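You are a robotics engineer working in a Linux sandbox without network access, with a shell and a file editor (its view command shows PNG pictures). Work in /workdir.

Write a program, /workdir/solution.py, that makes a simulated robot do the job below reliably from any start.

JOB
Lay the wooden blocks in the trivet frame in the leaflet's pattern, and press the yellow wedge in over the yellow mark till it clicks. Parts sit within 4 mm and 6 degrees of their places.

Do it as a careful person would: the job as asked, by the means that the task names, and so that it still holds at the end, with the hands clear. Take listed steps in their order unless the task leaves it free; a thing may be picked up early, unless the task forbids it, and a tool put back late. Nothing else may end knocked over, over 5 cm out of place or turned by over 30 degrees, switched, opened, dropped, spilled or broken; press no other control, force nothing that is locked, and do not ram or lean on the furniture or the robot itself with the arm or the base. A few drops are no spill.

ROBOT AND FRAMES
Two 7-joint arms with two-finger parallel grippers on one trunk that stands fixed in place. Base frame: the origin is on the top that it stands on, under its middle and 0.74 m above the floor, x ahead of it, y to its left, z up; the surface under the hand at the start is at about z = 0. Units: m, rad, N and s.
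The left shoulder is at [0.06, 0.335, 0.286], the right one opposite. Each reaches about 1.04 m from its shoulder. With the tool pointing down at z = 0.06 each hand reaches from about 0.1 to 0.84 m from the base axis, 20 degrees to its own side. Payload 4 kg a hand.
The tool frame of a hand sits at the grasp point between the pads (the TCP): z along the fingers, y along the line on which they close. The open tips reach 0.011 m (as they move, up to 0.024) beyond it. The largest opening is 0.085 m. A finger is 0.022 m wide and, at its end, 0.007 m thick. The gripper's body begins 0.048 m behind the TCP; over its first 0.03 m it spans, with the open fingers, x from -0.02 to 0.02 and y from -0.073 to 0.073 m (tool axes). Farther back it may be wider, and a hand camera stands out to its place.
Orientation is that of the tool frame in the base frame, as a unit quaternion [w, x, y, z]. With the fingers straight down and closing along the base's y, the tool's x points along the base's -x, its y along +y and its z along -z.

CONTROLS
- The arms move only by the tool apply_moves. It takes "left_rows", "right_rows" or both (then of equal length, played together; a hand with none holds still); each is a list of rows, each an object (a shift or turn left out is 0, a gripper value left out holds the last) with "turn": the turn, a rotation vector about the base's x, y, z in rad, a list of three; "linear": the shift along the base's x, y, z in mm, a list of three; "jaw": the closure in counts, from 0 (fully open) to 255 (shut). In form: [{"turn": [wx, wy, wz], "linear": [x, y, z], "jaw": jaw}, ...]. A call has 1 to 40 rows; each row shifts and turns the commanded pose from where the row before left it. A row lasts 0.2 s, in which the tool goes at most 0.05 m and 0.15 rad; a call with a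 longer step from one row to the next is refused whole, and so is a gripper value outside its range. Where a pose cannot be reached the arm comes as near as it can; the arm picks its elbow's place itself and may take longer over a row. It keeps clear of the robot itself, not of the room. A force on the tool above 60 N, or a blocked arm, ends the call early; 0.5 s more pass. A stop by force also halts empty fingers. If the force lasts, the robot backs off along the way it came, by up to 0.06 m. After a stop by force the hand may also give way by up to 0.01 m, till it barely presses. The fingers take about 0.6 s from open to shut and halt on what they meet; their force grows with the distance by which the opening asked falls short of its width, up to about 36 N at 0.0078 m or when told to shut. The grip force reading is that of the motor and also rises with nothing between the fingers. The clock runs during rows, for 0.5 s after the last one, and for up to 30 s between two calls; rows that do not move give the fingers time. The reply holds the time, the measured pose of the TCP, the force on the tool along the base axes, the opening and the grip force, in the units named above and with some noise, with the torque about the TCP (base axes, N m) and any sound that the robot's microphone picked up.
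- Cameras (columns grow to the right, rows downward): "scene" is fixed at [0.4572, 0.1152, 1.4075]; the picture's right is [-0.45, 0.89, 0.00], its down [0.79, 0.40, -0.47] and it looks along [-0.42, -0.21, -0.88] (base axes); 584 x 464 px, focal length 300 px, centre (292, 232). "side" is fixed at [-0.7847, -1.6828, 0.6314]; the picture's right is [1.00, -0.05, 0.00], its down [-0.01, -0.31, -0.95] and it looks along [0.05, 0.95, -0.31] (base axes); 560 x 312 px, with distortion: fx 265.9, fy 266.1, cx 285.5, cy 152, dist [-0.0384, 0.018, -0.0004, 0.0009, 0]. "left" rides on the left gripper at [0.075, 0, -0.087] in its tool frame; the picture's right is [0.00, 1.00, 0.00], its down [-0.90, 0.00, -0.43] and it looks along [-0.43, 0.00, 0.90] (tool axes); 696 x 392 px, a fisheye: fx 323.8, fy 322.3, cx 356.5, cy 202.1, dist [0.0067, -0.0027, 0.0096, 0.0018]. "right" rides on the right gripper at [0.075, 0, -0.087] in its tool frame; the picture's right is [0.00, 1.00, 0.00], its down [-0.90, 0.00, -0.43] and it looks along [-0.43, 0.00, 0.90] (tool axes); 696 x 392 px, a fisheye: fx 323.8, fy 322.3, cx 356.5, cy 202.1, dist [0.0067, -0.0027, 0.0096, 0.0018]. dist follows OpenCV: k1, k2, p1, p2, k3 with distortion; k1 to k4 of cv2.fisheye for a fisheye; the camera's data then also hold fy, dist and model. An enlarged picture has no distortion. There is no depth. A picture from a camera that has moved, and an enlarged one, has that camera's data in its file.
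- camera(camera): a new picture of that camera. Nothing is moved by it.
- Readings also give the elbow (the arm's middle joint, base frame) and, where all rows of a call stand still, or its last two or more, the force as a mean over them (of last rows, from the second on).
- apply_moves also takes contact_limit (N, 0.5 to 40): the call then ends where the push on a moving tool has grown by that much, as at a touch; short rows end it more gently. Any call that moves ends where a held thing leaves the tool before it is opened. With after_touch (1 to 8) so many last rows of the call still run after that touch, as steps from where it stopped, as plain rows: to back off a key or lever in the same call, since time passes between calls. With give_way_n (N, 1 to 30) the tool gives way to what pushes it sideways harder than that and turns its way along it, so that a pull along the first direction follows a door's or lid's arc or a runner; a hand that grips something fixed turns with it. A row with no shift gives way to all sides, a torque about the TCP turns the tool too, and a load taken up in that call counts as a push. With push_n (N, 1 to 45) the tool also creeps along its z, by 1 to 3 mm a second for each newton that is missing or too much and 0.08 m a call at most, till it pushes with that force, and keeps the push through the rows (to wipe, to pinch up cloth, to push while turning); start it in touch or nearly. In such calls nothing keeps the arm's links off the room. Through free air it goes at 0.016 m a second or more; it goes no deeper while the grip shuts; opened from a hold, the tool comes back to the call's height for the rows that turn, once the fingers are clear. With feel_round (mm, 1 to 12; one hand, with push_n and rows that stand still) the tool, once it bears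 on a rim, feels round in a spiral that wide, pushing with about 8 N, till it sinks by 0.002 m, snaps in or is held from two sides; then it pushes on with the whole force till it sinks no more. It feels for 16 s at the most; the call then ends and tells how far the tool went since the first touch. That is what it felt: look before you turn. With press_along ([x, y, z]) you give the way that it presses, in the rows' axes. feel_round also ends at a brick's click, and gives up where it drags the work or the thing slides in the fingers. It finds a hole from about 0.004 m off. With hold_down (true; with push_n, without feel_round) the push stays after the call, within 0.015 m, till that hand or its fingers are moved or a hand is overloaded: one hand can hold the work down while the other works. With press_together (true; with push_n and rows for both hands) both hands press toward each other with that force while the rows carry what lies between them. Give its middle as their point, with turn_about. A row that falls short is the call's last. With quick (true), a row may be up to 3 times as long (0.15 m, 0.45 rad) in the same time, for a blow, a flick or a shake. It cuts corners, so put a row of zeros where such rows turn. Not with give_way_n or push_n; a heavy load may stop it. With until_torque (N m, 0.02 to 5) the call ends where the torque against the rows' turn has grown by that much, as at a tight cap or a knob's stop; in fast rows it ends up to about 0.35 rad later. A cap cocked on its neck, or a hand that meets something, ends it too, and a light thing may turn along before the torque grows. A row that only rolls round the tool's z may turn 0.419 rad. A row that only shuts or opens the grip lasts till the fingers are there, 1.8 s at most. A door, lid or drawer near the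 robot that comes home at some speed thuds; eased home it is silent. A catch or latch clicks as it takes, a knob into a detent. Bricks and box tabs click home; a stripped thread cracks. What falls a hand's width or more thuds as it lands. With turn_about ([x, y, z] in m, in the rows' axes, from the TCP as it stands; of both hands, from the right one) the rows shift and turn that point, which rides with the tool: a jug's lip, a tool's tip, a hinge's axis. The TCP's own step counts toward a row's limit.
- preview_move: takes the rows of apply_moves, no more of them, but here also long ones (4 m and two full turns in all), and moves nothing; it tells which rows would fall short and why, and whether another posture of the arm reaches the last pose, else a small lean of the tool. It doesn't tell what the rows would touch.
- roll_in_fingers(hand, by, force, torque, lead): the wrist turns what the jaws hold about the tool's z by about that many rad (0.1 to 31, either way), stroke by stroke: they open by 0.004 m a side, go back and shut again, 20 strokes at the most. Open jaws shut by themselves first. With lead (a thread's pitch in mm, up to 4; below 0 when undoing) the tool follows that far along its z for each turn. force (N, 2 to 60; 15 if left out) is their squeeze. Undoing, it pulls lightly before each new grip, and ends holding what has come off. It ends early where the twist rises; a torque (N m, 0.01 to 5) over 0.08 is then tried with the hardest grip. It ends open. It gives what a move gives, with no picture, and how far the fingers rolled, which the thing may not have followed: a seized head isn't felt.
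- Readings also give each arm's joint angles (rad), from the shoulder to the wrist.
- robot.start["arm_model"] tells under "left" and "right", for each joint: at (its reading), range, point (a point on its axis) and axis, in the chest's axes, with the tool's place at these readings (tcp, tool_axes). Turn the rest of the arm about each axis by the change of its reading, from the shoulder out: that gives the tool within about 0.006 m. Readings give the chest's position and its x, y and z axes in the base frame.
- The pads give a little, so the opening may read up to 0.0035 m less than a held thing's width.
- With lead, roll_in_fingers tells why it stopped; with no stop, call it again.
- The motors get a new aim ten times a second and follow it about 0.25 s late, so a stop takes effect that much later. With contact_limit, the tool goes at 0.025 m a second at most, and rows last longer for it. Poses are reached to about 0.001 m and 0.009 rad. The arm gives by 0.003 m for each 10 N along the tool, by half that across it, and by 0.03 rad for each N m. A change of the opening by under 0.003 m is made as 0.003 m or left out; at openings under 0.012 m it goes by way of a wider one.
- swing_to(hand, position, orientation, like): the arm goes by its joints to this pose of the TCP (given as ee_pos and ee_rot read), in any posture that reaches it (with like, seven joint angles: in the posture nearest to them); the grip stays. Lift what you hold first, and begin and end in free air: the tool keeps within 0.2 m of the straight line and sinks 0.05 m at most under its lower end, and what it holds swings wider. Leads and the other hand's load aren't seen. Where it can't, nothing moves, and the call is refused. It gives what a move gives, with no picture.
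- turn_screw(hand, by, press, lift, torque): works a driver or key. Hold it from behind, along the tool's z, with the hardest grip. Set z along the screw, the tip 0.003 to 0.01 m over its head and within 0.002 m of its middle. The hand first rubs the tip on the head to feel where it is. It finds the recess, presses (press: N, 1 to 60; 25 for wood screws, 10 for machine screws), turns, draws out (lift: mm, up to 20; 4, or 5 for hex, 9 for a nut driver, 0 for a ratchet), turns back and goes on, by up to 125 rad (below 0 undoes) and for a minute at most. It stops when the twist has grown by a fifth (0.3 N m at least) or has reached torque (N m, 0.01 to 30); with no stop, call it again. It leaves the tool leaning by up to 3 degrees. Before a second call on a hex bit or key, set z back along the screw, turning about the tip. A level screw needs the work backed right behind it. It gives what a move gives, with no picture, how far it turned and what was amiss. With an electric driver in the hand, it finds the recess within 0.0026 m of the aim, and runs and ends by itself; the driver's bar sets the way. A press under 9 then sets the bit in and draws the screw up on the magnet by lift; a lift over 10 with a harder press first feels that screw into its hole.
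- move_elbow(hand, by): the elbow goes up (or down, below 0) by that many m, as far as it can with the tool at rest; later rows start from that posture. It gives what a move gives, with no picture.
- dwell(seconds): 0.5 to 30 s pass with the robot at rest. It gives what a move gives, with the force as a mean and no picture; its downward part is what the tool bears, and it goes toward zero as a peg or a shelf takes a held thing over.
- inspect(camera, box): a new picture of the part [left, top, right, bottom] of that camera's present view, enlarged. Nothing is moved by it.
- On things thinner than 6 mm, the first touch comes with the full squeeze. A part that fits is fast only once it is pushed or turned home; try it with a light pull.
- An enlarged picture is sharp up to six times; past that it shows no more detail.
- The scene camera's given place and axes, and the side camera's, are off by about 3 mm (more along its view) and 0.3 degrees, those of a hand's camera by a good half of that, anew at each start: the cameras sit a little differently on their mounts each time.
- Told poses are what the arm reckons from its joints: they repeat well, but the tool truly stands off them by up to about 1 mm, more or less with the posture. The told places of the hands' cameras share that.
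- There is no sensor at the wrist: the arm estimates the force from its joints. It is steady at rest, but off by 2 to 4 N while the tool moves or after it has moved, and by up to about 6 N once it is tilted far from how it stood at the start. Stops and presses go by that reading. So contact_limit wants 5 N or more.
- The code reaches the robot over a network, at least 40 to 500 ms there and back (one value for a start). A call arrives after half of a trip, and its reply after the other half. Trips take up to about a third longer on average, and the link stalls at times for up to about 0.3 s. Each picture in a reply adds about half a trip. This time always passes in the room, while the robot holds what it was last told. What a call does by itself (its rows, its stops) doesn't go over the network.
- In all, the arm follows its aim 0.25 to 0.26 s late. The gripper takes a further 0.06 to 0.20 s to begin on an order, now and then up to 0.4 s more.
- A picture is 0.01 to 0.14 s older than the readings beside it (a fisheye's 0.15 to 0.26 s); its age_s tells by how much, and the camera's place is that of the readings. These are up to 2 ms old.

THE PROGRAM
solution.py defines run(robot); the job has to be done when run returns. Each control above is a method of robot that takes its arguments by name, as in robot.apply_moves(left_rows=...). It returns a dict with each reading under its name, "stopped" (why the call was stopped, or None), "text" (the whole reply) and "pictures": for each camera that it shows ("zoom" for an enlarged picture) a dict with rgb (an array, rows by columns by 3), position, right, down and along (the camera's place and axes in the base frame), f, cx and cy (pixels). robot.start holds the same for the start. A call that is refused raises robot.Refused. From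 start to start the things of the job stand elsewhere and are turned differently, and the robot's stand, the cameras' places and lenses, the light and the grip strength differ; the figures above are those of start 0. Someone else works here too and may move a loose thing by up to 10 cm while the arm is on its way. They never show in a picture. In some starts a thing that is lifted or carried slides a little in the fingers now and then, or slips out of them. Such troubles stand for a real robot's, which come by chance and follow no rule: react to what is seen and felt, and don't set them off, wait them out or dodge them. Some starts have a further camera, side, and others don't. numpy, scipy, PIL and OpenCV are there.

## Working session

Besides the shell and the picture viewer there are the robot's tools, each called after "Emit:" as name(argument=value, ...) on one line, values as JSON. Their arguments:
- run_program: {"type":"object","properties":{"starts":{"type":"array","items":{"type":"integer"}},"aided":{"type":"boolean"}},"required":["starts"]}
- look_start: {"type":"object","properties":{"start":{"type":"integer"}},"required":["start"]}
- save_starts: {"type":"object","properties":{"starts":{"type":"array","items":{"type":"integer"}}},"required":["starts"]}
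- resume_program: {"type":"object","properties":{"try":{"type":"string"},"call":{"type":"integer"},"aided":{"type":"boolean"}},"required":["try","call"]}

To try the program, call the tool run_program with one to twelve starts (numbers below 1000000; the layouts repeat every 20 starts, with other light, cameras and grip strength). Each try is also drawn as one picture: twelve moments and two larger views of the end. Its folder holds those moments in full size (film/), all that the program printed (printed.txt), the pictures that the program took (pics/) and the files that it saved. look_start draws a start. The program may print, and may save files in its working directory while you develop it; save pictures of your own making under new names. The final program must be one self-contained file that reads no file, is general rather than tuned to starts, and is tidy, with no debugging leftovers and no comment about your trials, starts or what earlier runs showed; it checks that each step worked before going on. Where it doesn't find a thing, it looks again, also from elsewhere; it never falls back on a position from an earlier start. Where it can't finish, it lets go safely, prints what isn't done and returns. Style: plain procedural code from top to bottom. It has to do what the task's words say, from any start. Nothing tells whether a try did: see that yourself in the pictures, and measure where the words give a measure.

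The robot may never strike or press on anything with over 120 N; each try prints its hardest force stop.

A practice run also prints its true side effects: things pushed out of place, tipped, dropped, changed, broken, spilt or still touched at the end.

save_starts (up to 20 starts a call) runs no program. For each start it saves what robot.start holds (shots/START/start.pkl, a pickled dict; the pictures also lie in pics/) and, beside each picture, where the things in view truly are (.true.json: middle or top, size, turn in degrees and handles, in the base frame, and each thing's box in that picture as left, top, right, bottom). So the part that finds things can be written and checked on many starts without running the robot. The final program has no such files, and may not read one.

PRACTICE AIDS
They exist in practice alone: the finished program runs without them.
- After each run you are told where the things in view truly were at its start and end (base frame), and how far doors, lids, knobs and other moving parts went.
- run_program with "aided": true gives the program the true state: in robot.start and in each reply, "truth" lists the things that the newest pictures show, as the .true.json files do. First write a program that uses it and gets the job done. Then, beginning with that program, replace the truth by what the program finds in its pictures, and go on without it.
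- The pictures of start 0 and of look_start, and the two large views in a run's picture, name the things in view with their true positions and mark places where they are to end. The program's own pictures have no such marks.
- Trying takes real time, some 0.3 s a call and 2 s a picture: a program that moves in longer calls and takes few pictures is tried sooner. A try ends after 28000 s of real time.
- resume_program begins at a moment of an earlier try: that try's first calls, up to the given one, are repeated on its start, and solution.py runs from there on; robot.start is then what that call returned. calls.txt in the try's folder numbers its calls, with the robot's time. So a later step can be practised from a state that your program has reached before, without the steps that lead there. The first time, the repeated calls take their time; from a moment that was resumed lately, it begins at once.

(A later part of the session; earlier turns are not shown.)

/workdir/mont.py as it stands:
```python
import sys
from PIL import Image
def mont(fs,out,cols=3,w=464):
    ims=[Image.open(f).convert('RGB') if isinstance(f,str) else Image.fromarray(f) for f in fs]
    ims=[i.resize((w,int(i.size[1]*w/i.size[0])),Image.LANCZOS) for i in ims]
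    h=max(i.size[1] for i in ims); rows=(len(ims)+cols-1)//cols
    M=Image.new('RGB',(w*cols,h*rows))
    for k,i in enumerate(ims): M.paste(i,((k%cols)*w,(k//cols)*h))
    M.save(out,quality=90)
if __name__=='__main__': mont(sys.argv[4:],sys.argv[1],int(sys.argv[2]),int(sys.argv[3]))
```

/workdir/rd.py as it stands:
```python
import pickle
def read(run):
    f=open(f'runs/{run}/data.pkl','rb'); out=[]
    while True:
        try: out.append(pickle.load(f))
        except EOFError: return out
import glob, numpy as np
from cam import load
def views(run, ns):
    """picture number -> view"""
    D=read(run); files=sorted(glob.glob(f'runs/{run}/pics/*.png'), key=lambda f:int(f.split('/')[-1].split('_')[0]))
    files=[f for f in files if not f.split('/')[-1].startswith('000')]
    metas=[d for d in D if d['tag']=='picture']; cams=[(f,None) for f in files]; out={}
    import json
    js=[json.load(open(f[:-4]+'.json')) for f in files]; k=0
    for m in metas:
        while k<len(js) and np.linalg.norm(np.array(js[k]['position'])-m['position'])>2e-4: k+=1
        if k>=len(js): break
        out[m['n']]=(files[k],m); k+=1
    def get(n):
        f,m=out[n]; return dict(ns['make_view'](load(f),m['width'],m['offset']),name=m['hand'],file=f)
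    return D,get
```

```bash
cd /workdir && cat src/40_handle.py
```

```text
# ---------------------------------------------------------------- picking up and putting down

HOVER, SHORT = 0.05, 0.0125
LEANS = (0, 0.3, -0.3, 0.55, -0.55, 0.8, -0.8)


def symmetries(kind):
    """The turns that leave a part looking the same."""
    flips = [np.eye(3)] + [rot([np.pi, 0, 0])] * (kind != "wedge")
    return [pose(axes=yawed(k * np.pi / 2) @ flip) for k in range(0, 4, 1 if kind == "square" else 2) for flip in flips]


def backed(T, distance):
    return T @ pose([0, 0, -distance])


def grip_on(part, top, closing, depth, lean=0.0, along=0.0):
    """The tool pose and width for fingers that come from the part's top direction and shut along another."""
    half = HALF[part["kind"]]
    width, z = 2 * abs(closing) @ half, rot(lean * closing) @ -top
    tip = np.array([along, 0, 0]) - z * (abs(top) @ half - depth + 0.011 * np.sin(abs(lean))) / np.cos(lean)
    return part["T"] @ pose(tip - z * fingertip(width), np.column_stack([np.cross(closing, z), closing, z])), width


def grips(part):
    """The ways to take a part from above: tool pose, width and how awkward the hold is."""
    x, y, z = np.eye(3)
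    if part["kind"] != "wedge":
        ways = [(s * top, closing, 0.014 if lean else 0.007, lean, 0) for top, closing in itertools.permutations((x, y, z), 2)
                for s in (1, -1) for lean in LEANS]
        if part["kind"] == "long":
            ways += [(top, closing, 0.009, 0, along) for top, closing in ((z, y), (-z, y), (y, z), (-y, z)) for along in (0.02, -0.02)]
    elif part["T"][2, 2] > 0.7:
        ways = [(z, y, 0.012 if lean else 0.006, lean, along) for lean in LEANS[:5] for along in (0, 0.025, -0.025)]
    else:
        ways = [(top, closing, depth, lean, along) for top, closing, depth in ((y, z, 0.011), (-y, z, 0.011), (-z, y, 0.015))
                for lean in LEANS[:3] for along in (0.042, -0.042) if part["T"][2, :3] @ top > 0.5]
    found = [(*grip_on(part, top, s * closing, depth, lean, along), abs(lean) + 4 * abs(along) + (part["kind"] != "wedge" and not top[2]))
             for top, closing, depth, lean, along in ways for s in (1, -1) if part["T"][2, :3] @ rot(lean * s * closing) @ top > 0.62]
    return sorted(found, key=lambda grip: grip[2])


def lowest(boxes):
    return min(T[2, 3] - abs(T[2, :3]) @ half for T, half in boxes)


def room_at(job, hand, part, T, width):
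    """How far the fingers can open round a part that rests here; zero if the hand cannot get at it."""
    poses = [T, backed(T, HOVER), shifted(T, HOVER * UP)]
    if not all(in_reach(hand, P) for P in poses) or lowest(carried(T, finger_boxes(width))) < lowest([part_box(part)]) + 0.002:
        return 0
    for wide in width + np.array([0.018, 0.009, 0.005]):
        if all(clearance(job, hand, P, w, part, alone=True) > 0 for P, w in ((T, wide), (T, width), (backed(T, 0.02), wide), (poses[1], wide))):
            return wide
    return 0


def ways_in(job, hand, slot, held):
    """The poses in the frame at which this hand can lay a part that it holds so."""
    ways = []
    for S in symmetries(slot["kind"]):
        T = slot["T"] @ S @ inv(held)
        half = HALF[slot["kind"]]
        reach, wide = (0, 0.02) if slot["kind"] == "wedge" else (half[0] + 2 * SHORT, 2 * half[0] + 0.006)
        stops = [(job["frame"] @ shifted(T, shift), width) for shift, width in
                 (([0, 0, 0], wide), ([SHORT, 0, HOVER], wide), ([reach, 0, 0], 0))]
        if T[2, 2] < -0.98 and abs(T[0, 1]) > 0.98 and all(in_reach(hand, P) and room_gap(job, hand, P, w) > 0.014 for P, w in stops):
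            ways.append(slot["T"] @ S)
    return ways


def slot_for(job, part):
    return next(slot for slot in job["slots"] if not slot["filled"] and (slot["kind"], slot["wood"]) == (part["kind"], part["wood"]))


def best_grip(job, parts):
    """The easiest way to take one of these parts, best of all so that it can go straight into its slot."""
    best = dict(cost=np.inf)
    for part, hand in itertools.product(parts, SIDE):
        doubt = (sum(1 + (tried == hand) for tried, place in job["failures"] if norm(place - part["T"][:3, 3]) < 0.02)
                 + 2 * max(0.8 - part["quality"], 0) + 5 * max(-0.05 - SIDE[hand] * part["T"][1, 3], 0)
                 + 0.4 * (hand != job["busy"]))
        for T, width, awkward in grips(part):
            cost = doubt + 2 * awkward + 0.1 * norm(turn_between(job["aim"][hand], T)) + 0.3 * norm((T - job["aim"][hand])[:3, 3])
            wide = cost < best["cost"] and room_at(job, hand, part, T, width)
            if wide:
                if part["kind"] == "wedge" and part["T"][2, 2] < 0.7:
                    held = inv(grip_on(part, UP, np.eye(3)[1], 0.006)[0]) @ part["T"]
                    direct = ways_in(job, other(hand), slot_for(job, part), held)
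                else:
                    direct = ways_in(job, hand, slot_for(job, part), inv(T) @ part["T"])
                cost += 3 * (not direct) + 60 * (width + 0.018 - wide)
                if cost < best["cost"]:
                    best = dict(cost=cost, part=part, hand=hand, T=T, width=width, wide=wide, direct=bool(direct))
    return best if "part" in best else None


def use(job, hand):
    """Makes room for this hand."""
    park(job, other(hand))
    if abs(np.array(job["now"][hand + "_joint angles"]) - joints(hand, job["aim"][hand]))[2] > 0.6 and not job["held"][hand]:
        park(job, hand)
    job["busy"] = hand


def examine(job, hand, part, above, wide):
    """Measures a part's pose from two close views, the last from the pose above it. Tells whether it is there."""
    steps = [(0.13, 0), (0.08, 0)] * (part["kind"] == "wedge") + [(0.05, 0), (0, 0.06), (0, -0.06), (-0.05, 0)]
    aside = [above @ pose([x, y, -0.01]) for x, y in steps]
    aside = [T for T in aside if in_reach(hand, T) and clearance(job, hand, T, OPEN) > 0.005]
    views = [look(job, hand, part["T"][:3, 3], HALF[part["kind"]][0] + 0.03)
             for T in aside[:1] + [above] if travel(job, hand, T, wide)]
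    if not views:
        return False
    near = [part_box(each) for each in job["parts"] if each is not part and norm((each["T"] - part["T"])[:3, 3]) < 0.1]
    T, quality = settle(views, part["kind"], part["T"], 32, near + laid_boxes(job, job["frame"]))
    debug("examine", part["kind"], part["wood"], hand, T[:3, 3], T[2, :3], quality, (T - part["T"])[:3, 3] * 1000, T=T, guess=part["T"])  # DEBUG
    if quality < 0.55:
        job["phantoms"].append(part["T"])
        return False
    part.update(T=T, quality=quality)
    return True


def look_closer(job, part):
    """Examines a part for which no grip is known. Tells whether it is there."""
    place = part["T"][:3, 3]
    hand = "left" if place[1] > 0 else "right"
    use(job, hand)
    for back, facing in itertools.product((0, 0.04, 0.08), np.radians([-90, -135, -45, 180, 0, 135, 45, 90])):
        T = downward(place + 0.1 * UP, SIDE[hand] * facing) @ pose([-back, 0, 0])
        if in_reach(hand, T) and clearance(job, hand, T, OPEN) > 0.003:
            return examine(job, hand, part, T, OPEN)
    return True


def drag_free(job, part):
    """Draws a part that the fingers cannot get round a little way into the open, with the shut tips on its top."""
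    top = patch(part["T"], HALF[part["kind"]]).mean(0)
    hand, things = "left" if top[1] > 0 else "right", thing_boxes(job, part)
    use(job, hand)
    shifts = [yawed(angle) @ [0.025, 0, 0] for angle in np.arange(12) * np.pi / 6]

    def room(shift):
        moved = pose(part["T"][:3, 3] + shift + 0.004 * UP, part["T"][:3, :3])
        return gap([(moved, HALF[part["kind"]] * [1, 1, 0.3])], things) + (best_grip(job, [dict(part, T=shifted(part["T"], shift))]) is not None) * 0.01

    shift = max(shifts, key=room)
    for lean, angle, facing in itertools.product((0, 0.3, 0.55), np.arange(8) * np.pi / 4, np.arange(4) * np.pi / 2):
        T = backed(downward(top, facing, yawed(angle) @ [lean, 0, 0]), fingertip(0))
        above = shifted(T, 0.03 * UP)
        if all(in_reach(hand, P) and clearance(job, hand, P, 0, part) > 0 for P in (shifted(T, 0.003 * UP), above)):
            if travel(job, hand, above, 0):
                move(job, hand, [shifted(T, -0.006 * UP)], 0.003, contact_limit=6)
                move(job, hand, [shifted(job["aim"][hand], shift - 0.002 * UP)], 0.004)
                move(job, hand, [shifted(job["aim"][hand], HOVER * UP)], 0.015)
                debug("dragged", shift, lean)  # DEBUG
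            return


def holds(job, hand):
    """Whether the fingers are still shut on their part; forgets the part if not."""
    held = job["held"][hand]
    if held and not -0.005 < opening(job, hand) - held["width"] < 0.002:
        debug("lost", hand, opening(job, hand))  # DEBUG
        job["held"][hand] = None
    return job["held"][hand] is not None


def close_on(job, hand, part, T, width, wide):
    """Goes in on a part from just above and grips it. Backs out again if that fails."""
    if move(job, hand, [T], 0.01, jaw_for(wide), contact_limit=8) or norm((tool(job, hand) - T)[:3, 3]) < 0.002:
        set_jaw(job, hand, 0)
        held = inv(tool(job, hand)) @ part["T"]
        held[1, 3] = 0
        job["held"][hand] = dict(part, T=held, width=width)
        debug("grip", opening(job, hand), (tool(job, hand) - T)[:3, 3] * 1000)  # DEBUG
        if holds(job, hand):
            return True
        set_jaw(job, hand, wide)
    move(job, hand, [backed(T, HOVER)], 0.02)
    return False


def pick(job, parts):
    """Takes up one of these parts. Returns the hand that holds it, or None."""
    grip = best_grip(job, parts)
    for _ in range(3):
        if not grip:
            return None
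        hand, part = grip["hand"], grip["part"]
        debug("plan", hand, part["kind"], part["wood"], grip["cost"], grip["direct"], grip["T"][:3, 2])  # DEBUG
        use(job, hand)
        job["failures"].append((hand, part["T"][:3, 3]))
        if not examine(job, hand, part, backed(grip["T"], HOVER), grip["wide"]):
            return None
        job["failures"].pop()
        grip = best_grip(job, [part])
        if grip and grip["hand"] == hand:
            break
        grip = best_grip(job, parts)
    else:
        return None
    T = grip["T"]
    if not travel(job, hand, backed(T, HOVER), grip["wide"]) or not close_on(job, hand, part, T, grip["width"], grip["wide"]):
        job["failures"].append((hand, part["T"][:3, 3]))
        return None
    job["parts"] = [each for each in job["parts"] if each is not part]
    move(job, hand, [shifted(T, 0.01 * UP)], 0.006) and move(job, hand, [shifted(T, HOVER * UP)], 0.02)
    return hand if holds(job, hand) else None


def see_held(job, hand, view):
    """Measures how the part sits in the fingers. Tells whether it was seen there."""
    held, axes = job["held"][hand], view["tool"][:3, :3]
    middle = pose([0, 0, fingertip(held["width"]) - 0.003])
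    guesses = [view["tool"] @ shifted(middle, slide) @ pose(axes=rot([0, turn, 0])) @ inv(middle) @ held["T"]
               for slide, turn in (([0, 0, 0], 0), ([0.005, 0, 0], 0), ([-0.005, 0, 0], 0), ([0, 0, 0.003], 0),
                                   ([0, 0, 0], 0.2), ([0, 0, 0], -0.2))]
    T, quality = best_fit([view], held["kind"], guesses, [0.001, 0.0003, 0.0005, 0.005, 0.03, 0.005], reaches=REACHES[1:], A=axes)
    debug("held", quality, (inv(view["tool"]) @ T - held["T"])[:3, 3] * 1000, np.degrees(turn_between(held["T"], inv(view["tool"]) @ T)), T=T)  # DEBUG
    if quality > 0.5:
        held["T"] = inv(view["tool"]) @ T
    return quality > 0.5


def let_go(job, hand, room):
    held = job["held"][hand]
    set_jaw(job, hand, held["width"] + room)
    job["held"][hand] = None
    return dict(held, T=tool(job, hand) @ held["T"])


def free_places(job, hand):
    """Tool poses that put the held part down on a free spot of the board, the most useful first."""
    held = job["held"][hand]
    level = np.array(job["level"])
    spots = {tuple(np.round((0.4 * (a + b) + 0.2 * level.mean(0))[:2] / 0.02)) for a in level for b in level}
    middle = np.array([0.36, job["frame"][1, 3] / 2])
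    up = -held["T"][2, :3]
    flat = up[2] > 0.62 or (up[2] < -0.62 and held["kind"] != "wedge")
    axis = 2 if flat else np.argmax(abs(up))
    resting = np.eye(3)[np.roll([0, 1, 2], 2 - axis)] * [[1], [np.sign(up[axis])], [np.sign(up[axis])]]
    height = job["frame"][2, 3] - 0.009 + HALF[held["kind"]][axis]
    things, second_best = thing_boxes(job), []
    for spot in sorted(0.02 * np.array(list(spots)), key=lambda spot: norm(spot - middle)):
        for angle in np.arange(8) * np.pi / 4:
            part = dict(held, T=pose([*spot, height], yawed(angle) @ resting))
            T = part["T"] @ inv(held["T"])
            if gap([part_box(part)], things) > 0.025 and room_at(job, hand, part, T, held["width"]):
                grip = best_grip(job, [part])
                if grip and (grip["direct"] or not flat):
                    yield T
                    things.append(part_box(part))
                else:
                    second_best.append(T)
        if len(second_best) > 20:
            break
    yield from second_best[:3]


def put_aside(job, hand):
    """Sets the held part down flat on the board, where it can be taken up in a better way."""
    for T in itertools.islice(free_places(job, hand), 4):
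        if travel(job, hand, shifted(T, HOVER * UP)) and holds(job, hand):
            place = T @ job["held"][hand]["T"]
            see_held(job, hand, look(job, hand))
            T = place @ inv(job["held"][hand]["T"])
            if move(job, hand, [shifted(T, 0.01 * UP)], 0.01, contact_limit=8):
                move(job, hand, [shifted(T, -0.002 * UP)], 0.003, contact_limit=6)
            if holds(job, hand) and (tool(job, hand) - T)[2, 3] < 0.007:
                job["parts"].append(let_go(job, hand, 0.012))
                debug("aside", job["parts"][-1]["T"][:3, 3])  # DEBUG
                return move(job, hand, [backed(job["aim"][hand], HOVER)], 0.015)
            move(job, hand, [shifted(T, HOVER * UP)], 0.015)
        if not holds(job, hand):
            break
    return False


def set_down(job, hand):
    """Frees a hand of its part: on a free spot if there is one, else on whatever lies below."""
    if holds(job, hand) and not put_aside(job, hand) and holds(job, hand):
        here = job["aim"][hand]
        move(job, hand, [shifted(here, (0.02 - here[2, 3]) * UP)], 0.004, contact_limit=6)
        if holds(job, hand):
            job["parts"].append(let_go(job, hand, 0.008))
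        move(job, hand, [here], 0.015)


def hand_over(job, giver):
    """Turns the wedge a quarter round its length by passing it to the other hand. Tells whether it did."""
    taker, held = other(giver), job["held"][giver]
    x, y, z = np.eye(3)
    lying = abs(held["T"][1, 2]) > 0.7
    top, closing, depth = (z, y, 0.006) if lying else (y, z, 0.011)
    along = -0.02 * np.sign(inv(held["T"])[0, 3])
    toward_giver, toward_taker = unit([0, SIDE[giver], 1]), unit([0, SIDE[taker], 1])
    back = -np.sign(held["T"][2, :3] @ closing) * closing
    axes = (np.column_stack([np.cross(toward_giver, toward_taker), toward_giver, toward_taker])
            @ np.array([np.cross(back, top), back, top]))
    for place, s in itertools.product(([0.38, 0, 0.085], [0.38, 0.08, 0.085], [0.38, -0.08, 0.085], [0.32, 0, 0.1]), (1, -1)):
        part = dict(held, T=pose(place, axes))
        offer, (T, width) = part["T"] @ inv(held["T"]), grip_on(part, top, s * closing, depth, 0, along)
        if all(in_reach(hand, P) and in_reach(hand, backed(P, 0.07)) and clearance(job, hand, P, 0.04, alone=True) > 0
               for hand, P in ((giver, offer), (taker, T))) and (T[:3, 0] @ part["T"][:3, 0]) * along > 0:
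            break
    else:
        return False
    if not (travel(job, giver, offer) and holds(job, giver) and travel(job, taker, backed(T, HOVER), width + 0.02)):
        return False
    guess = tool(job, giver) @ held["T"]
    fingers = carried(tool(job, giver), finger_boxes(held["width"]), 0.002)
    views = [look(job, taker)]
    part["T"], quality = best_fit(views, "wedge", [guess], [0.002] * 3 + [0.02, 0.1, 0.1], fingers)
    debug("offer", quality, (part["T"] - guess)[:3, 3] * 1000, np.degrees(turn_between(guess, part["T"])), T=part["T"])  # DEBUG
    T, width = grip_on(part, top, s * closing, depth, 0, along)
    if quality < 0.5 or not (move(job, taker, [backed(T, HOVER / 2)], 0.015) and close_on(job, taker, part, T, width, width + 0.02)):
        park(job, taker)
        return False
    let_go(job, giver, 0.014)
    move(job, giver, [backed(job["aim"][giver], 0.07)], 0.015)
    use(job, taker)
    return True
```

```bash
cd /workdir && cat src/50_lay.py; cat t15.py; cat summ.py
```

```text
# ---------------------------------------------------------------- laying

def see_frame(job, view, boxes):
    """Measures the frame's pose anew from close by. Tells whether it is where it was thought to be."""
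    T, quality = best_fit([view], "frame", [job["frame"]], [0.005, 0.005, 0.0005, 0.003, 0.003, 0.1],
                          boxes + laid_boxes(job, job["frame"]))
    debug("frame", quality, (T - job["frame"])[:3, 3] * 1000, np.degrees(turn_between(job["frame"], T)), T=T)  # DEBUG
    if quality > 0.5:
        job["frame"] = T
    return quality > 0.5


def set_in(job, hand, slot):
    """Sets the held part down in the frame, a block a finger's thickness short of its place. Tells whether it did."""
    held, is_wedge = job["held"][hand], slot["kind"] == "wedge"
    short, aside = (0, 0) if is_wedge else (SHORT, -0.004)
    ways = ways_in(job, hand, slot, held["T"])
    place = min(ways, key=lambda P: abs(joints(hand, job["frame"] @ P @ inv(held["T"]))[6] - job["now"][hand + "_joint angles"][6]))

    def tool_at(y, z):
        return job["frame"] @ shifted(place, [short, y, z]) @ inv(held["T"])

    if not (travel(job, hand, tool_at(aside, HOVER)) and holds(job, hand)):
        return False
    view = look(job, hand)
    if not see_held(job, hand, view) or not see_frame(job, view, [(view["tool"] @ held["T"], HALF[held["kind"]] + 0.001)]):
        return False
    depth = (job["frame"] @ place)[2, 3] + HALF[held["kind"]][2] - lowest(carried(tool_at(0, 0), finger_boxes(held["width"])))
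    low = depth - 0.0005 if is_wedge else max(0.001, depth - 0.006)
    if is_wedge:
        stops = [(0, low)]
    elif slot["row"] < ROWS - 1:
        stops = [(aside, low), (0.0005, low)]
    else:
        stops = [(aside, WALL + 0.002), (0.0015, WALL + 0.002), (0, WALL + 0.002), (0, low)]
    down = move(job, hand, [tool_at(aside, 0.028)], 0.015, still=1) and move(job, hand, [tool_at(*stop) for stop in stops], 0.004, still=1, contact_limit=7)
    left = (tool(job, hand) - tool_at(*stops[-1]))[:3, 3]
    debug("down", depth * 1000, down, left @ job["frame"][:3, :3] * 1000)  # DEBUG
    if not holds(job, hand):
        return False
    if norm(left) > 0.003:
        move(job, hand, [tool_at(aside, HOVER)], 0.015)
        return False
    let_go(job, hand, 0.006)
    return move(job, hand, [shifted(job["aim"][hand], (depth + 0.007) * UP)], 0.01)


def fingertips_at(job, hand, point, across):
    """The tool pose, turned least from the present one, with the shut tips at a point of the frame and shutting along a way."""
    poses = [job["frame"] @ downward(point + fingertip(0) * UP, heading(across) + s * np.pi / 2) for s in (1, -1)]
    return min(poses, key=lambda T: norm(turn_between(job["aim"][hand], T)) + 10 * (not in_reach(hand, T, 0.1)))


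def push(job, hand, end, way, distance):
    """Slides a part with the side of the shut fingers, which begin that far before the point where they end."""
    T = fingertips_at(job, hand, end - FINGER * way - 0.005 * UP, way)
    way = job["frame"][:3, :3] @ way
    start = shifted(T, -(distance + 0.005) * way)
    if not in_reach(hand, start, 0.1) or room_gap(job, hand, start, 0) < 0.008:
        return False
    if opening(job, hand) > 0.005:
        move(job, hand, [shifted(start, 0.018 * UP)], 0.02, 255, still=3)
    else:
        travel(job, hand, shifted(start, 0.018 * UP))
    done = move(job, hand, [start, T], 0.004, still=1, contact_limit=8)
    debug("push", done, (tool(job, hand) - T)[:3, 3] @ job["frame"][:3, :3] * 1000, opening(job, hand))  # DEBUG
    clear = shifted(job["aim"][hand], -0.002 * way)
    return move(job, hand, [clear, shifted(clear, 0.015 * UP)], 0.008) and done


def locate(job, view, slot):
    """The pose, in the frame, of the block at a slot, told by the colour of its top. None if no block is there."""
    half, step = HALF[slot["kind"]], 0.0005
    grid = step * np.stack(np.meshgrid(np.arange(-100, 101), np.arange(-60, 61), 0, indexing="ij"), -1)[:, :, 0]
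    colour = colour_at(job, [view], patch(job["frame"] @ shifted(slot["T"], [0.005, 0, 0]), half * [0.7, 0.8, 1]))
    sizes = [2 * np.round((half[1::-1] + band) / step - 0.5).astype(int) + 1 for band in (-0.002, 0, 0.002)]
    best, best_score = None, 0.25
    for angle in np.radians(np.arange(-12, 13)):
        T = slot["T"] @ pose(axes=yawed(angle))
        off = tones(view, at(job["frame"] @ T, grid + half * UP)) - job["grey"][view["name"]] - colour
        likeness = np.exp(-((off / (0.15 * norm(colour[:2]) + np.array([0.12, 0.15, 0.4]))) ** 2).sum(-1))
        sums = [cv2.boxFilter(likeness, -1, size.tolist(), normalize=False) for size in sizes]
        inner, outer = np.diff(sums, axis=0) / np.diff(np.prod(sizes, 1))[:, None, None]
        score = (inner - outer) * (abs(grid - [0.005, 0, 0]) < [0.012, 0.009, 1]).all(-1)
        if score.max() > best_score:
            best, best_score = T @ pose(grid.reshape(-1, 3)[score.argmax()]), score.max()
    debug("slot", best_score, colour, *([] if best is None else [(best - slot["T"])[:2, 3] * 1000, np.degrees(heading(best[:3, 0]))]), T=None if best is None else job["frame"] @ best)  # DEBUG
    return best if norm(colour[:2]) > 0.15 else None


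def see_slot(job, hand, slot):
    """The pose, in the frame, of the part at a slot as seen from above it; None if it is not there."""
    above = fingertips_at(job, hand, slot["T"][:3, 3] + [0, 0, 0.011 + HOVER], np.eye(3)[0])
    travel(job, hand, above)
    view = look(job, hand)
    if not see_frame(job, view, [(job["frame"] @ slot["T"], HALF[slot["kind"]] + 0.002)]):
        return None
    if slot["kind"] != "wedge":
        return locate(job, view, slot)
    T, quality = best_fit([view], "wedge", [job["frame"] @ shifted(slot["T"], z * UP) for z in (0, 0.003, 0.006)],
                          [0.003, 0.003, 0.002, 0.05, 0.05, 0.05], laid_boxes(job, job["frame"]), REACHES[2:])
    T = inv(job["frame"]) @ T
    debug("slot", quality, (T - slot["T"])[:3, 3] * 1000, np.degrees(turn_between(slot["T"], T)), T=job["frame"] @ T)  # DEBUG
    return T if quality > 0.4 else None


def bring_home(job, hand, slot, off):
    """Pushes a block that lies this far off its place home, and corrects it till it is seen there."""
    x, y, z = np.eye(3)
    half, middle = HALF[slot["kind"]], slot["T"][:3, 3]
    for attempt in range(5):
        if off[0] > 0.0018 or slot["row"] == ROWS - 1:
            beyond = 0.002 if attempt else 0.0005
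            push(job, hand, middle + half * (x + z) + off * y - beyond * x, -x, off[0] + beyond)
        else:
            push(job, hand, middle + half * (z - y) + off * x + 0.001 * y, y, max(-off[1], 0) + 0.003)
        T = see_slot(job, hand, slot)
        if T is None:
            return False
        off, turn = T[:3, 3] - middle, abs(heading(T[:3, 0]))
        if abs(off[:2]).max() < 0.0018 + 0.0004 * attempt and turn < np.radians(2.5 + 0.5 * attempt):
            return True
    return False


def clicked(job):
    return any(sound in job["now"]["text"] for sound in ("snap", "click"))


def press(job, hand, point):
    """Presses down on a point of the frame with the shut fingers, harder step by step. Tells whether it clicked."""
    top = fingertips_at(job, hand, point, np.eye(3)[0])
    if not travel(job, hand, shifted(top, 0.02 * UP)):
        return False
    idle = job["now"][hand + "_contact_force"][2]
    move(job, hand, [shifted(top, -0.002 * UP)], 0.003, contact_limit=8)
    for _ in range(9):
        debug("press", (tool(job, hand) - top)[2, 3] * 1000, job["now"][hand + "_contact_force"], clicked(job))  # DEBUG
        if clicked(job) or job["now"][hand + "_contact_force"][2] - idle > 38 or (top - tool(job, hand))[2, 3] > 0.008:
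            break
        move(job, hand, [shifted(job["aim"][hand], -0.003 * UP)], 0.001, still=2)
    done = clicked(job)
    move(job, hand, [shifted(top, 0.02 * UP)], 0.004)
    return done


def press_wedge(job, hand, slot):
    """Presses the wedge in till it clicks. An end that rests on the frame's wall is nudged off it first."""
    x, y, z = np.eye(3)
    top = slot["T"][:3, 3] + HALF["wedge"][2] * z
    set_jaw(job, hand, 0)
    for attempt in range(4):
        T = see_slot(job, hand, slot)
        if T is None:
            return False
        slope = T[2, 0] / T[1, 0]
        if abs(slope) > 0.025 and attempt < 2:
            ends = [np.sign(slope)]
        elif press(job, hand, top + 0.002 * x):
            return True
        else:
            ends = [1, -1]
        for s in ends:
            push(job, hand, top + 0.006 * x + s * (HALF["wedge"][0] - 0.0015) * y + 0.005 * z, -s * y, 0.006)
    return False


def make_fast(job, hand, slot, off):
    return press_wedge(job, hand, slot) if slot["kind"] == "wedge" else bring_home(job, hand, slot, off)


def lies_near(job, part, slot):
    """Whether a part lies flat in the frame and so near a slot that suits it that it can be pushed home."""
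    T = inv(job["frame"] @ slot["T"]) @ part["T"]
    turn = min((turn_between(S, T) for S in symmetries(part["kind"])), key=norm)
    return slot_for(job, part) is slot and np.all(abs(np.r_[T[:3, 3], turn]) < [0.014, 0.009, 0.007, 0.1, 0.1, 0.2])


def in_the_way(job):
    """The parts that lie in the frame or stick up close to it."""
    zones = [span((-x, x), (-y, y), (z, 0.1)) for (x, y), z in ((INSIDE, 0), (OUTSIDE + 0.012, 0.019))]
    return [part for part in job["parts"] if gap([part_box(part)], carried(job["frame"], zones)) < 0]


def fetch(job, slot):
    """Takes up a part for this slot or one that is in the way of that. Returns the hand that holds it, or None."""
    wanted = in_the_way(job) or [part for part in job["parts"] if slot_for(job, part) is slot]
    if not wanted or not (best_grip(job, wanted) or all(look_closer(job, part) for part in wanted)):
        return None
    if best_grip(job, wanted):
        return pick(job, wanted)
    near = [part for part in job["parts"] if any(0 < norm((part["T"] - each["T"])[:3, 3]) < 0.15 for each in wanted)]
    blocking = [part for part in near if best_grip(dict(job, parts=[each for each in job["parts"] if each is not part]), wanted)]
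    if best_grip(job, blocking):
        return pick(job, blocking)
    drag_free(job, wanted[0])
    return None


def lay(job, hand, slot):
    """Takes what a hand holds one step on: into its slot, to the other hand or aside. Tells whether that went well."""
    if slot_for(job, job["held"][hand]) is not slot:
        return put_aside(job, hand)
    if slot["kind"] == "wedge" and job["held"][hand]["T"][2, 2] > -0.5:
        return hand_over(job, hand)
    if not ways_in(job, hand, slot, job["held"][hand]["T"]):
        return put_aside(job, hand)
    slot["filled"] = set_in(job, hand, slot) and make_fast(job, hand, slot, np.array([SHORT, 0, 0]))
    return slot["filled"]


def fill(job, slot):
    """Gets the right part into a slot. After any mishap it frees its hands and looks over the table again."""
    for _ in range(14):
        debug_save(job)  # DEBUG
        there = [part for part in job["parts"] if lies_near(job, part, slot)]
        if slot["kind"] == "wedge" and not job["parts"] and not any(job["held"].values()):
            there = [dict(T=job["frame"] @ slot["T"])]
        if there:
            hand = "left" if there[0]["T"][1, 3] > 0 else "right"
            use(job, hand)
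            job["parts"] = [part for part in job["parts"] if part is not there[0]]
            went_well = slot["filled"] = make_fast(job, hand, slot, (inv(job["frame"]) @ there[0]["T"] - slot["T"])[:3, 3])
        else:
            hand = next((hand for hand in SIDE if holds(job, hand)), None) or fetch(job, slot)
            went_well = hand and lay(job, hand, slot)
        if slot["filled"]:
            return
        if not went_well:
            debug("FAILED step")  # DEBUG
            for hand in SIDE:
                set_down(job, hand)
            survey(job)
    raise RuntimeError(f"the {slot['wood']} {slot['kind']} could not be put in its place")


def begin(job):
    if debug_resume(job): return  # DEBUG
    get_ready(job)
    survey(job)
    job["bounds"] = [span((-1, 1), (max([0.5] + [part["T"][1, 3] + 0.2 for part in job["parts"]]), 1), (0, 1))]


def run(robot):
    job = dict(robot=robot, now=robot.start, lens=robot.start["pictures"], aim={}, busy=None, held=dict.fromkeys(SIDE),
               offset={hand: np.zeros(3) for hand in SIDE}, grey={}, slots=[], parts=[], frame=None, level=[], leaflet=[],
               failures=[], phantoms=[], bounds=[span((-1, 1), (0.5, 1), (0, 1))])
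    debug_start(job)  # DEBUG
    try:
        begin(job)
        for slot in job["slots"]:
            if not slot["filled"]:
                fill(job, slot)
    except (RuntimeError, robot.Refused) as trouble:
        left = [f"{slot['wood']} {slot['kind']}" for slot in job["slots"] if not slot["filled"]]
        print(f"Not finished: {trouble}. Still to be laid: {', '.join(left) or 'everything'}.")
        job["aim"] = {hand: tool(job, hand) for hand in SIDE}
    for hand in SIDE:
        set_down(job, hand)
        park(job, hand)
    debug_end(job)  # DEBUG
import pickle,numpy as np
np.set_printoptions(precision=2,suppress=True,linewidth=150)
R=pickle.load(open('/tmp/cols.pkl','rb'))
TONES=np.array([[1, 0, 0], [-1, 1, 1], [0, -1, 0]])
WOODS=dict(maple=(1.5,1.27,.88),cherry=(.95,.39,.25),walnut=(.42,.31,.26))
def unlike(colour, wood):
    shade, glare = np.meshgrid(np.linspace(-1, 1, 41), np.linspace(0, 1, 41))
    light = (np.exp(shade)[..., None] * WOODS[wood]) ** 2.2 + glare[..., None] ** 2.2
    off = (np.log(light) / 2.2 @ TONES - colour) / [0.07, 0.06, 0.1]
    return np.sqrt(np.min((off ** 2).sum(-1) + (shade / 0.35) ** 2 + (glare / 0.4) ** 2))
for w in WOODS:
  for tag in('far','close'):
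    C=[r for r in R if r[0]==w and r[1]==tag]; U=np.array([[unlike(r[2],k) for k in [w]+[k for k in WOODS if k!=w]] for r in C]); m=U[:,1:].min(1)-U[:,0]
    print(w,tag,len(C),np.median([r[2] for r in C],0),'own',np.percentile(U[:,0],[50,90,100]),'margin',np.sort(m)[:4],C[m.argmin()][2:])
for c in([.04,-.01,-1],[0,0,0],[.04,.1,.42],[.3,.35,0],[.14,.02,-.7]): print(c,[round(unlike(np.array(c),k),1) for k in WOODS])
import sys,glob,re
for d in sys.argv[1:]:
  for r in sorted(glob.glob(f'runs/{d}*')):
    L=open(r+'/log.txt').read().split('\n'); print('==',r,open(r+'/printed.txt').read().strip().replace('\n',' | ')[-200:])
    for l in L:
        if re.search(r'survey|FAILED|dragged|heard|noroute.(?!left .*0.310 0.460)|left the tool|lost|offer|wedge|out of reach|press .*True|down .*False|push False|sound',l) and 'asked' not in l: print('  ',re.sub(r'stopped in row|the commanded pose.*','',l)[:125])
```

```bash
cd /workdir && ls runs | tail -12; cat t14.py; ls -la /tmp/cols.pkl; grep -n -B4 -A4 -E "noroute|out of reach" runs/016_start22*/log.txt runs/016_start25*/log.txt runs/016_start35*/log.txt | grep -v "0.310 0.460" | cut -c1-200 | sed 's/runs.016_//' | grep -E "noroute|out of reach" | head -30
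```

```text
011_start12
012_start12
013_start12
014_start13
014_start9
015_start13
016_start20
016_start22
016_start25
016_start35
016_start36
016_start37
from solution import *
from rd import *; from lib_truth import truth
import sys,re,pickle
from multiprocessing import Pool
def one(run):
    D,get=views(run,globals()); s=int(re.search(r'start(\d+)',run).group(1))%20; out=[]
    V=[]; n=3
    while 'dist' in get(n): V.append(get(n)); n+=1
    job=dict(grey={h:board_grey([v for v in V if v['name']==h]) for h in SIDE})
    log={int(l.split()[1][1:]):l.split() for l in open(f'runs/{run}/log.txt') if ' examine ' in l}
    def add(T,kind,vs,tag):
        x=min(truth(s),key=lambda x:norm(T[:3,3]-x['centre']))
        if norm(T[:3,3]-x['centre'])<.012 and kind in x['name'] and kind!='wedge': out.append((x['name'].split()[1],tag,colour_at(job,vs,patch(T,HALF[kind])),run))
    for d in D:
        if d['tag']=='examine': add(d['T'],log[d['n']][3],[v for v in (get(d['n']-1),get(d['n'])) if 'dist' not in v],'close')
    for d in [d for d in D if d['tag']=='survey'][:1]:
        for p in d['parts']: add(p['T'],p['kind'],views_of(V,p['T']),'far')
    return out
R=sum(Pool(2).map(one,['016_start36','016_start35','016_start25','016_start22','016_start20','014_start9','014_start13','011_start12']),[])
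import t6
for s in (0,2,5,9,12,15,16,17):
    V=t6.loadv(s); job=dict(grey={h:board_grey([v for v in V if v['name']==h]) for h in SIDE})
    for p in pickle.load(open(f'/tmp/job{s}.pkl','rb'))['parts']:
        if p['kind']!='wedge': R.append((p['wood'],'far',colour_at(job,views_of(V,p['T']),patch(p['T'],HALF[p['kind']])),s))
pickle.dump(R,open('/tmp/cols.pkl','wb'))
-rw-r--r-- 1 agent agent 24603 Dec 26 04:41 /tmp/cols.pkl
start22/log.txt:50:263 p30 noroute left [0.242 -0.256 0.076] [0.252 -0.277 0.116]
start22/log.txt:54:269 p31 noroute left [0.244 -0.257 0.076] [0.252 -0.277 0.116]
start25/log.txt:201:1015 p127 noroute left [0.319 -0.241 0.103] [0.294 -0.296 0.093]
start25/log.txt:203:1015 p127 noroute left [0.319 -0.241 0.103] [0.297 -0.295 0.094]
start35/log.txt:181:859 p133 noroute right [0.250 0.310 0.098] [0.360 -0.330 0.440]
start35/log.txt:182:866 p133 reply right None ['right hand out of reach, approached as far as the arm can: row 3 (row 3: the arm would meet the other arm; short by 0.009 m and 0.0 rad)']
start35/log.txt:183:866 p133 noroute right [0.251 0.309 0.170] [0.360 -0.330 0.440]
```

```bash
cd /workdir && cat rd.py res.py t6.py t10.py lib_truth.py; grep -h survey runs/016*/log.txt | head -40
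```

```text
import pickle
def read(run):
    f=open(f'runs/{run}/data.pkl','rb'); out=[]
    while True:
        try: out.append(pickle.load(f))
        except EOFError: return out
import glob, numpy as np
from cam import load
def views(run, ns):
    """picture number -> view"""
    D=read(run); files=sorted(glob.glob(f'runs/{run}/pics/*.png'), key=lambda f:int(f.split('/')[-1].split('_')[0]))
    files=[f for f in files if not f.split('/')[-1].startswith('000')]
    metas=[d for d in D if d['tag']=='picture']; cams=[(f,None) for f in files]; out={}
    import json
    js=[json.load(open(f[:-4]+'.json')) for f in files]; k=0
    for m in metas:
        while k<len(js) and np.linalg.norm(np.array(js[k]['position'])-m['position'])>2e-4: k+=1
        if k>=len(js): break
        out[m['n']]=(files[k],m); k+=1
    def get(n):
        f,m=out[n]; return dict(ns['make_view'](load(f),m['width'],m['offset']),name=m['hand'],file=f)
    return D,get
"""res.py RUN CLOCK: embeds the saved state nearest to CLOCK in solution.py and prints the call to resume from."""
import sys,re
from rd import read
run,clock=sys.argv[1],float(sys.argv[2])
d=min((d for d in read(run) if d['tag']=='state'),key=lambda d:abs(d['clock']-clock))
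s=open('solution.py').read()
s=re.sub(r'RESUME = .*',lambda m:'RESUME = '+repr(d['state']),s,count=1); open('solution.py','w').write(s)
L=open(f'runs/{run}/calls.txt').read().split('\n')
print(d['clock'])
for l in L:
    m=re.search(r'([\d.]+) s',l)
    if m and abs(float(m.group(1))-d['clock'])<0.6: print(l[:150])
import sys,pickle,time,glob
exec(''.join(open(f'src/{f}.py').read() for f in('00_head','10_see','20_arms','30_find')))
from lib_truth import truth
from multiprocessing import Pool
from mont import mont
cv2.setNumThreads(1)
np.set_printoptions(precision=2,suppress=True,linewidth=150)
def loadv(s):
    d=pickle.load(open(f'runs/008_start{s}/survey.pkl','rb'))
    return [dict(make_view(v,.085,d['offset'][v['name']])) for v in d['views']]
def pattern():
    out=[]
    for r,row in enumerate(('WMC','mCWm','cWMc','MCW')):
        c=0
        for ch in row:
            n=1+ch.isupper(); out.append(slot_at(r,c,n,dict(w='walnut',m='maple',c='cherry')[ch.lower()])); c+=n
    return out+[dict(kind="wedge", wood="yellow", row=None, filled=False,T=pose([INSIDE[0] - MARK / 2, 0, HALF["wedge"][2]], yawed(np.pi / 2)))]
def one(s):
    V=loadv(s); job=dict(phantoms=[],slots=[],frame=None,grey={h:board_grey([v for v in V if v['name']==h]) for h in SIDE}); t=time.time()
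    P=find_panels(V); T=P[0]; out=f"{s} {len(P)} {[p[:3,3].round(3).tolist() for p in P[:3]]}"
    job['slots']=pattern(); job["leaflet"] = carried(T, [span((-0.39, 0.07), (-0.08, 0.27), (-0.2, 0))])
    ok=find_things(job,V); out+=f"\n   t {time.time()-t:.1f} {ok} "
    for p in job['parts']:
        x=min(truth(s),key=lambda x:norm(p['T'][:3,3]-x['centre'])); e=(p['T'][:3,3]-x['centre'])*1000
        good=p['kind'] in x['name'] and (p['wood'] in x['name'] or p['kind']=='wedge')
        if not good or norm(e)>5 or p['quality']<.65: out+=f" | {p['kind']} {p['wood']} {'' if good else 'WRONG '+x['name']} q{p['quality']:.2f} {e.round()} tilt {x['tilt']}"
    pickle.dump({k:job[k] for k in('slots','frame','parts','leaflet')},open(f'/tmp/job{s}.pkl','wb'))
    return out
if __name__=='__main__':
    print('\n'.join(Pool(2).map(one,[0,2,5,9,12,15,16,17])))
from solution import *
from rd import *; from dbg import crop; from mont import mont
import sys
np.set_printoptions(precision=2,suppress=True,linewidth=150)
D,get=views(sys.argv[1],globals())
ims=[]
for a in sys.argv[2:]:
    n,tag,kind=(a.split(':')+['',''])[:3]; n=int(n); v=get(n)
    if not tag: ims.append(v['rgb']); continue
    T=[d for d in D if d['tag']==tag and d['n']==n][-1]['T']
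    h=dict(frame=200,wedge=150).get(kind,85) if 'dist' in v else v['rgb'].shape[0]/2
    ims.append(crop(globals(),v,SHAPE[kind],T,h,255/h))
mont(ims,'/tmp/a.png',3,460)
import json,glob
def truth(s):
    out={}
    for f in glob.glob(f'/workdir/shots/{s}/pics/*.true.json'):
        for t in json.load(open(f))['things']:
            out[(t['name'],tuple(t['centre']))]=t
    return list(out.values())
52 p10 survey 7 15 [0.270 -0.017 0.018]
117 p22 survey 8 15 [0.270 -0.017 0.018]
160 p32 survey 8 15 [0.270 -0.017 0.018]
215 p42 survey 8 15 [0.267 -0.022 0.017]
337 p60 survey 8 14 [0.268 -0.026 0.018]
641 p94 survey 8 10 [0.268 -0.026 0.018]
928 p133 survey 8 4 [0.268 -0.027 0.018]
986 p143 survey 8 4 [0.268 -0.026 0.018]
1030 p153 survey 8 4 [0.268 -0.026 0.018]
1080 p163 survey 8 4 [0.268 -0.026 0.018]
1128 p173 survey 8 4 [0.268 -0.026 0.018]
1188 p183 survey 8 4 [0.268 -0.026 0.019]
1238 p193 survey 8 4 [0.268 -0.026 0.018]
1282 p203 survey 8 4 [0.268 -0.026 0.018]
1386 p216 survey 8 4 [0.268 -0.026 0.018]
1467 p228 survey 8 4 [0.268 -0.026 0.019]
1536 p240 survey 8 4 [0.268 -0.026 0.018]
1580 p250 survey 8 4 [0.268 -0.026 0.018]
1648 p262 survey 8 4 [0.268 -0.027 0.019]
59 p11 survey 7 15 [0.231 -0.197 0.019]
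48 p10 survey 7 15 [0.284 -0.128 0.020]
170 p27 survey 7 13 [0.283 -0.128 0.019]
404 p55 survey 7 9 [0.283 -0.129 0.018]
504 p68 survey 7 9 [0.283 -0.129 0.018]
600 p81 survey 7 9 [0.283 -0.128 0.019]
659 p90 survey 7 9 [0.283 -0.129 0.018]
737 p101 survey 7 9 [0.283 -0.129 0.018]
1042 p134 survey 7 3 [0.283 -0.129 0.017]
1254 p159 survey 7 1 [0.283 -0.130 0.017]
41 p10 survey 7 15 [0.216 -0.001 0.017]
124 p24 survey 8 14 [0.217 -0.003 0.018]
320 p51 survey 8 10 [0.217 -0.003 0.019]
362 p61 survey 8 10 [0.216 -0.001 0.017]
431 p73 survey 8 10 [0.217 -0.003 0.018]
504 p85 survey 8 10 [0.217 -0.003 0.018]
574 p97 survey 8 10 [0.216 -0.001 0.017]
632 p109 survey 8 10 [0.217 -0.003 0.018]
53 p10 survey 7 15 [0.283 -0.030 0.020]
590 p73 survey 8 5 [0.283 -0.030 0.018]
659 p87 survey 8 5 [0.283 -0.030 0.018]
```

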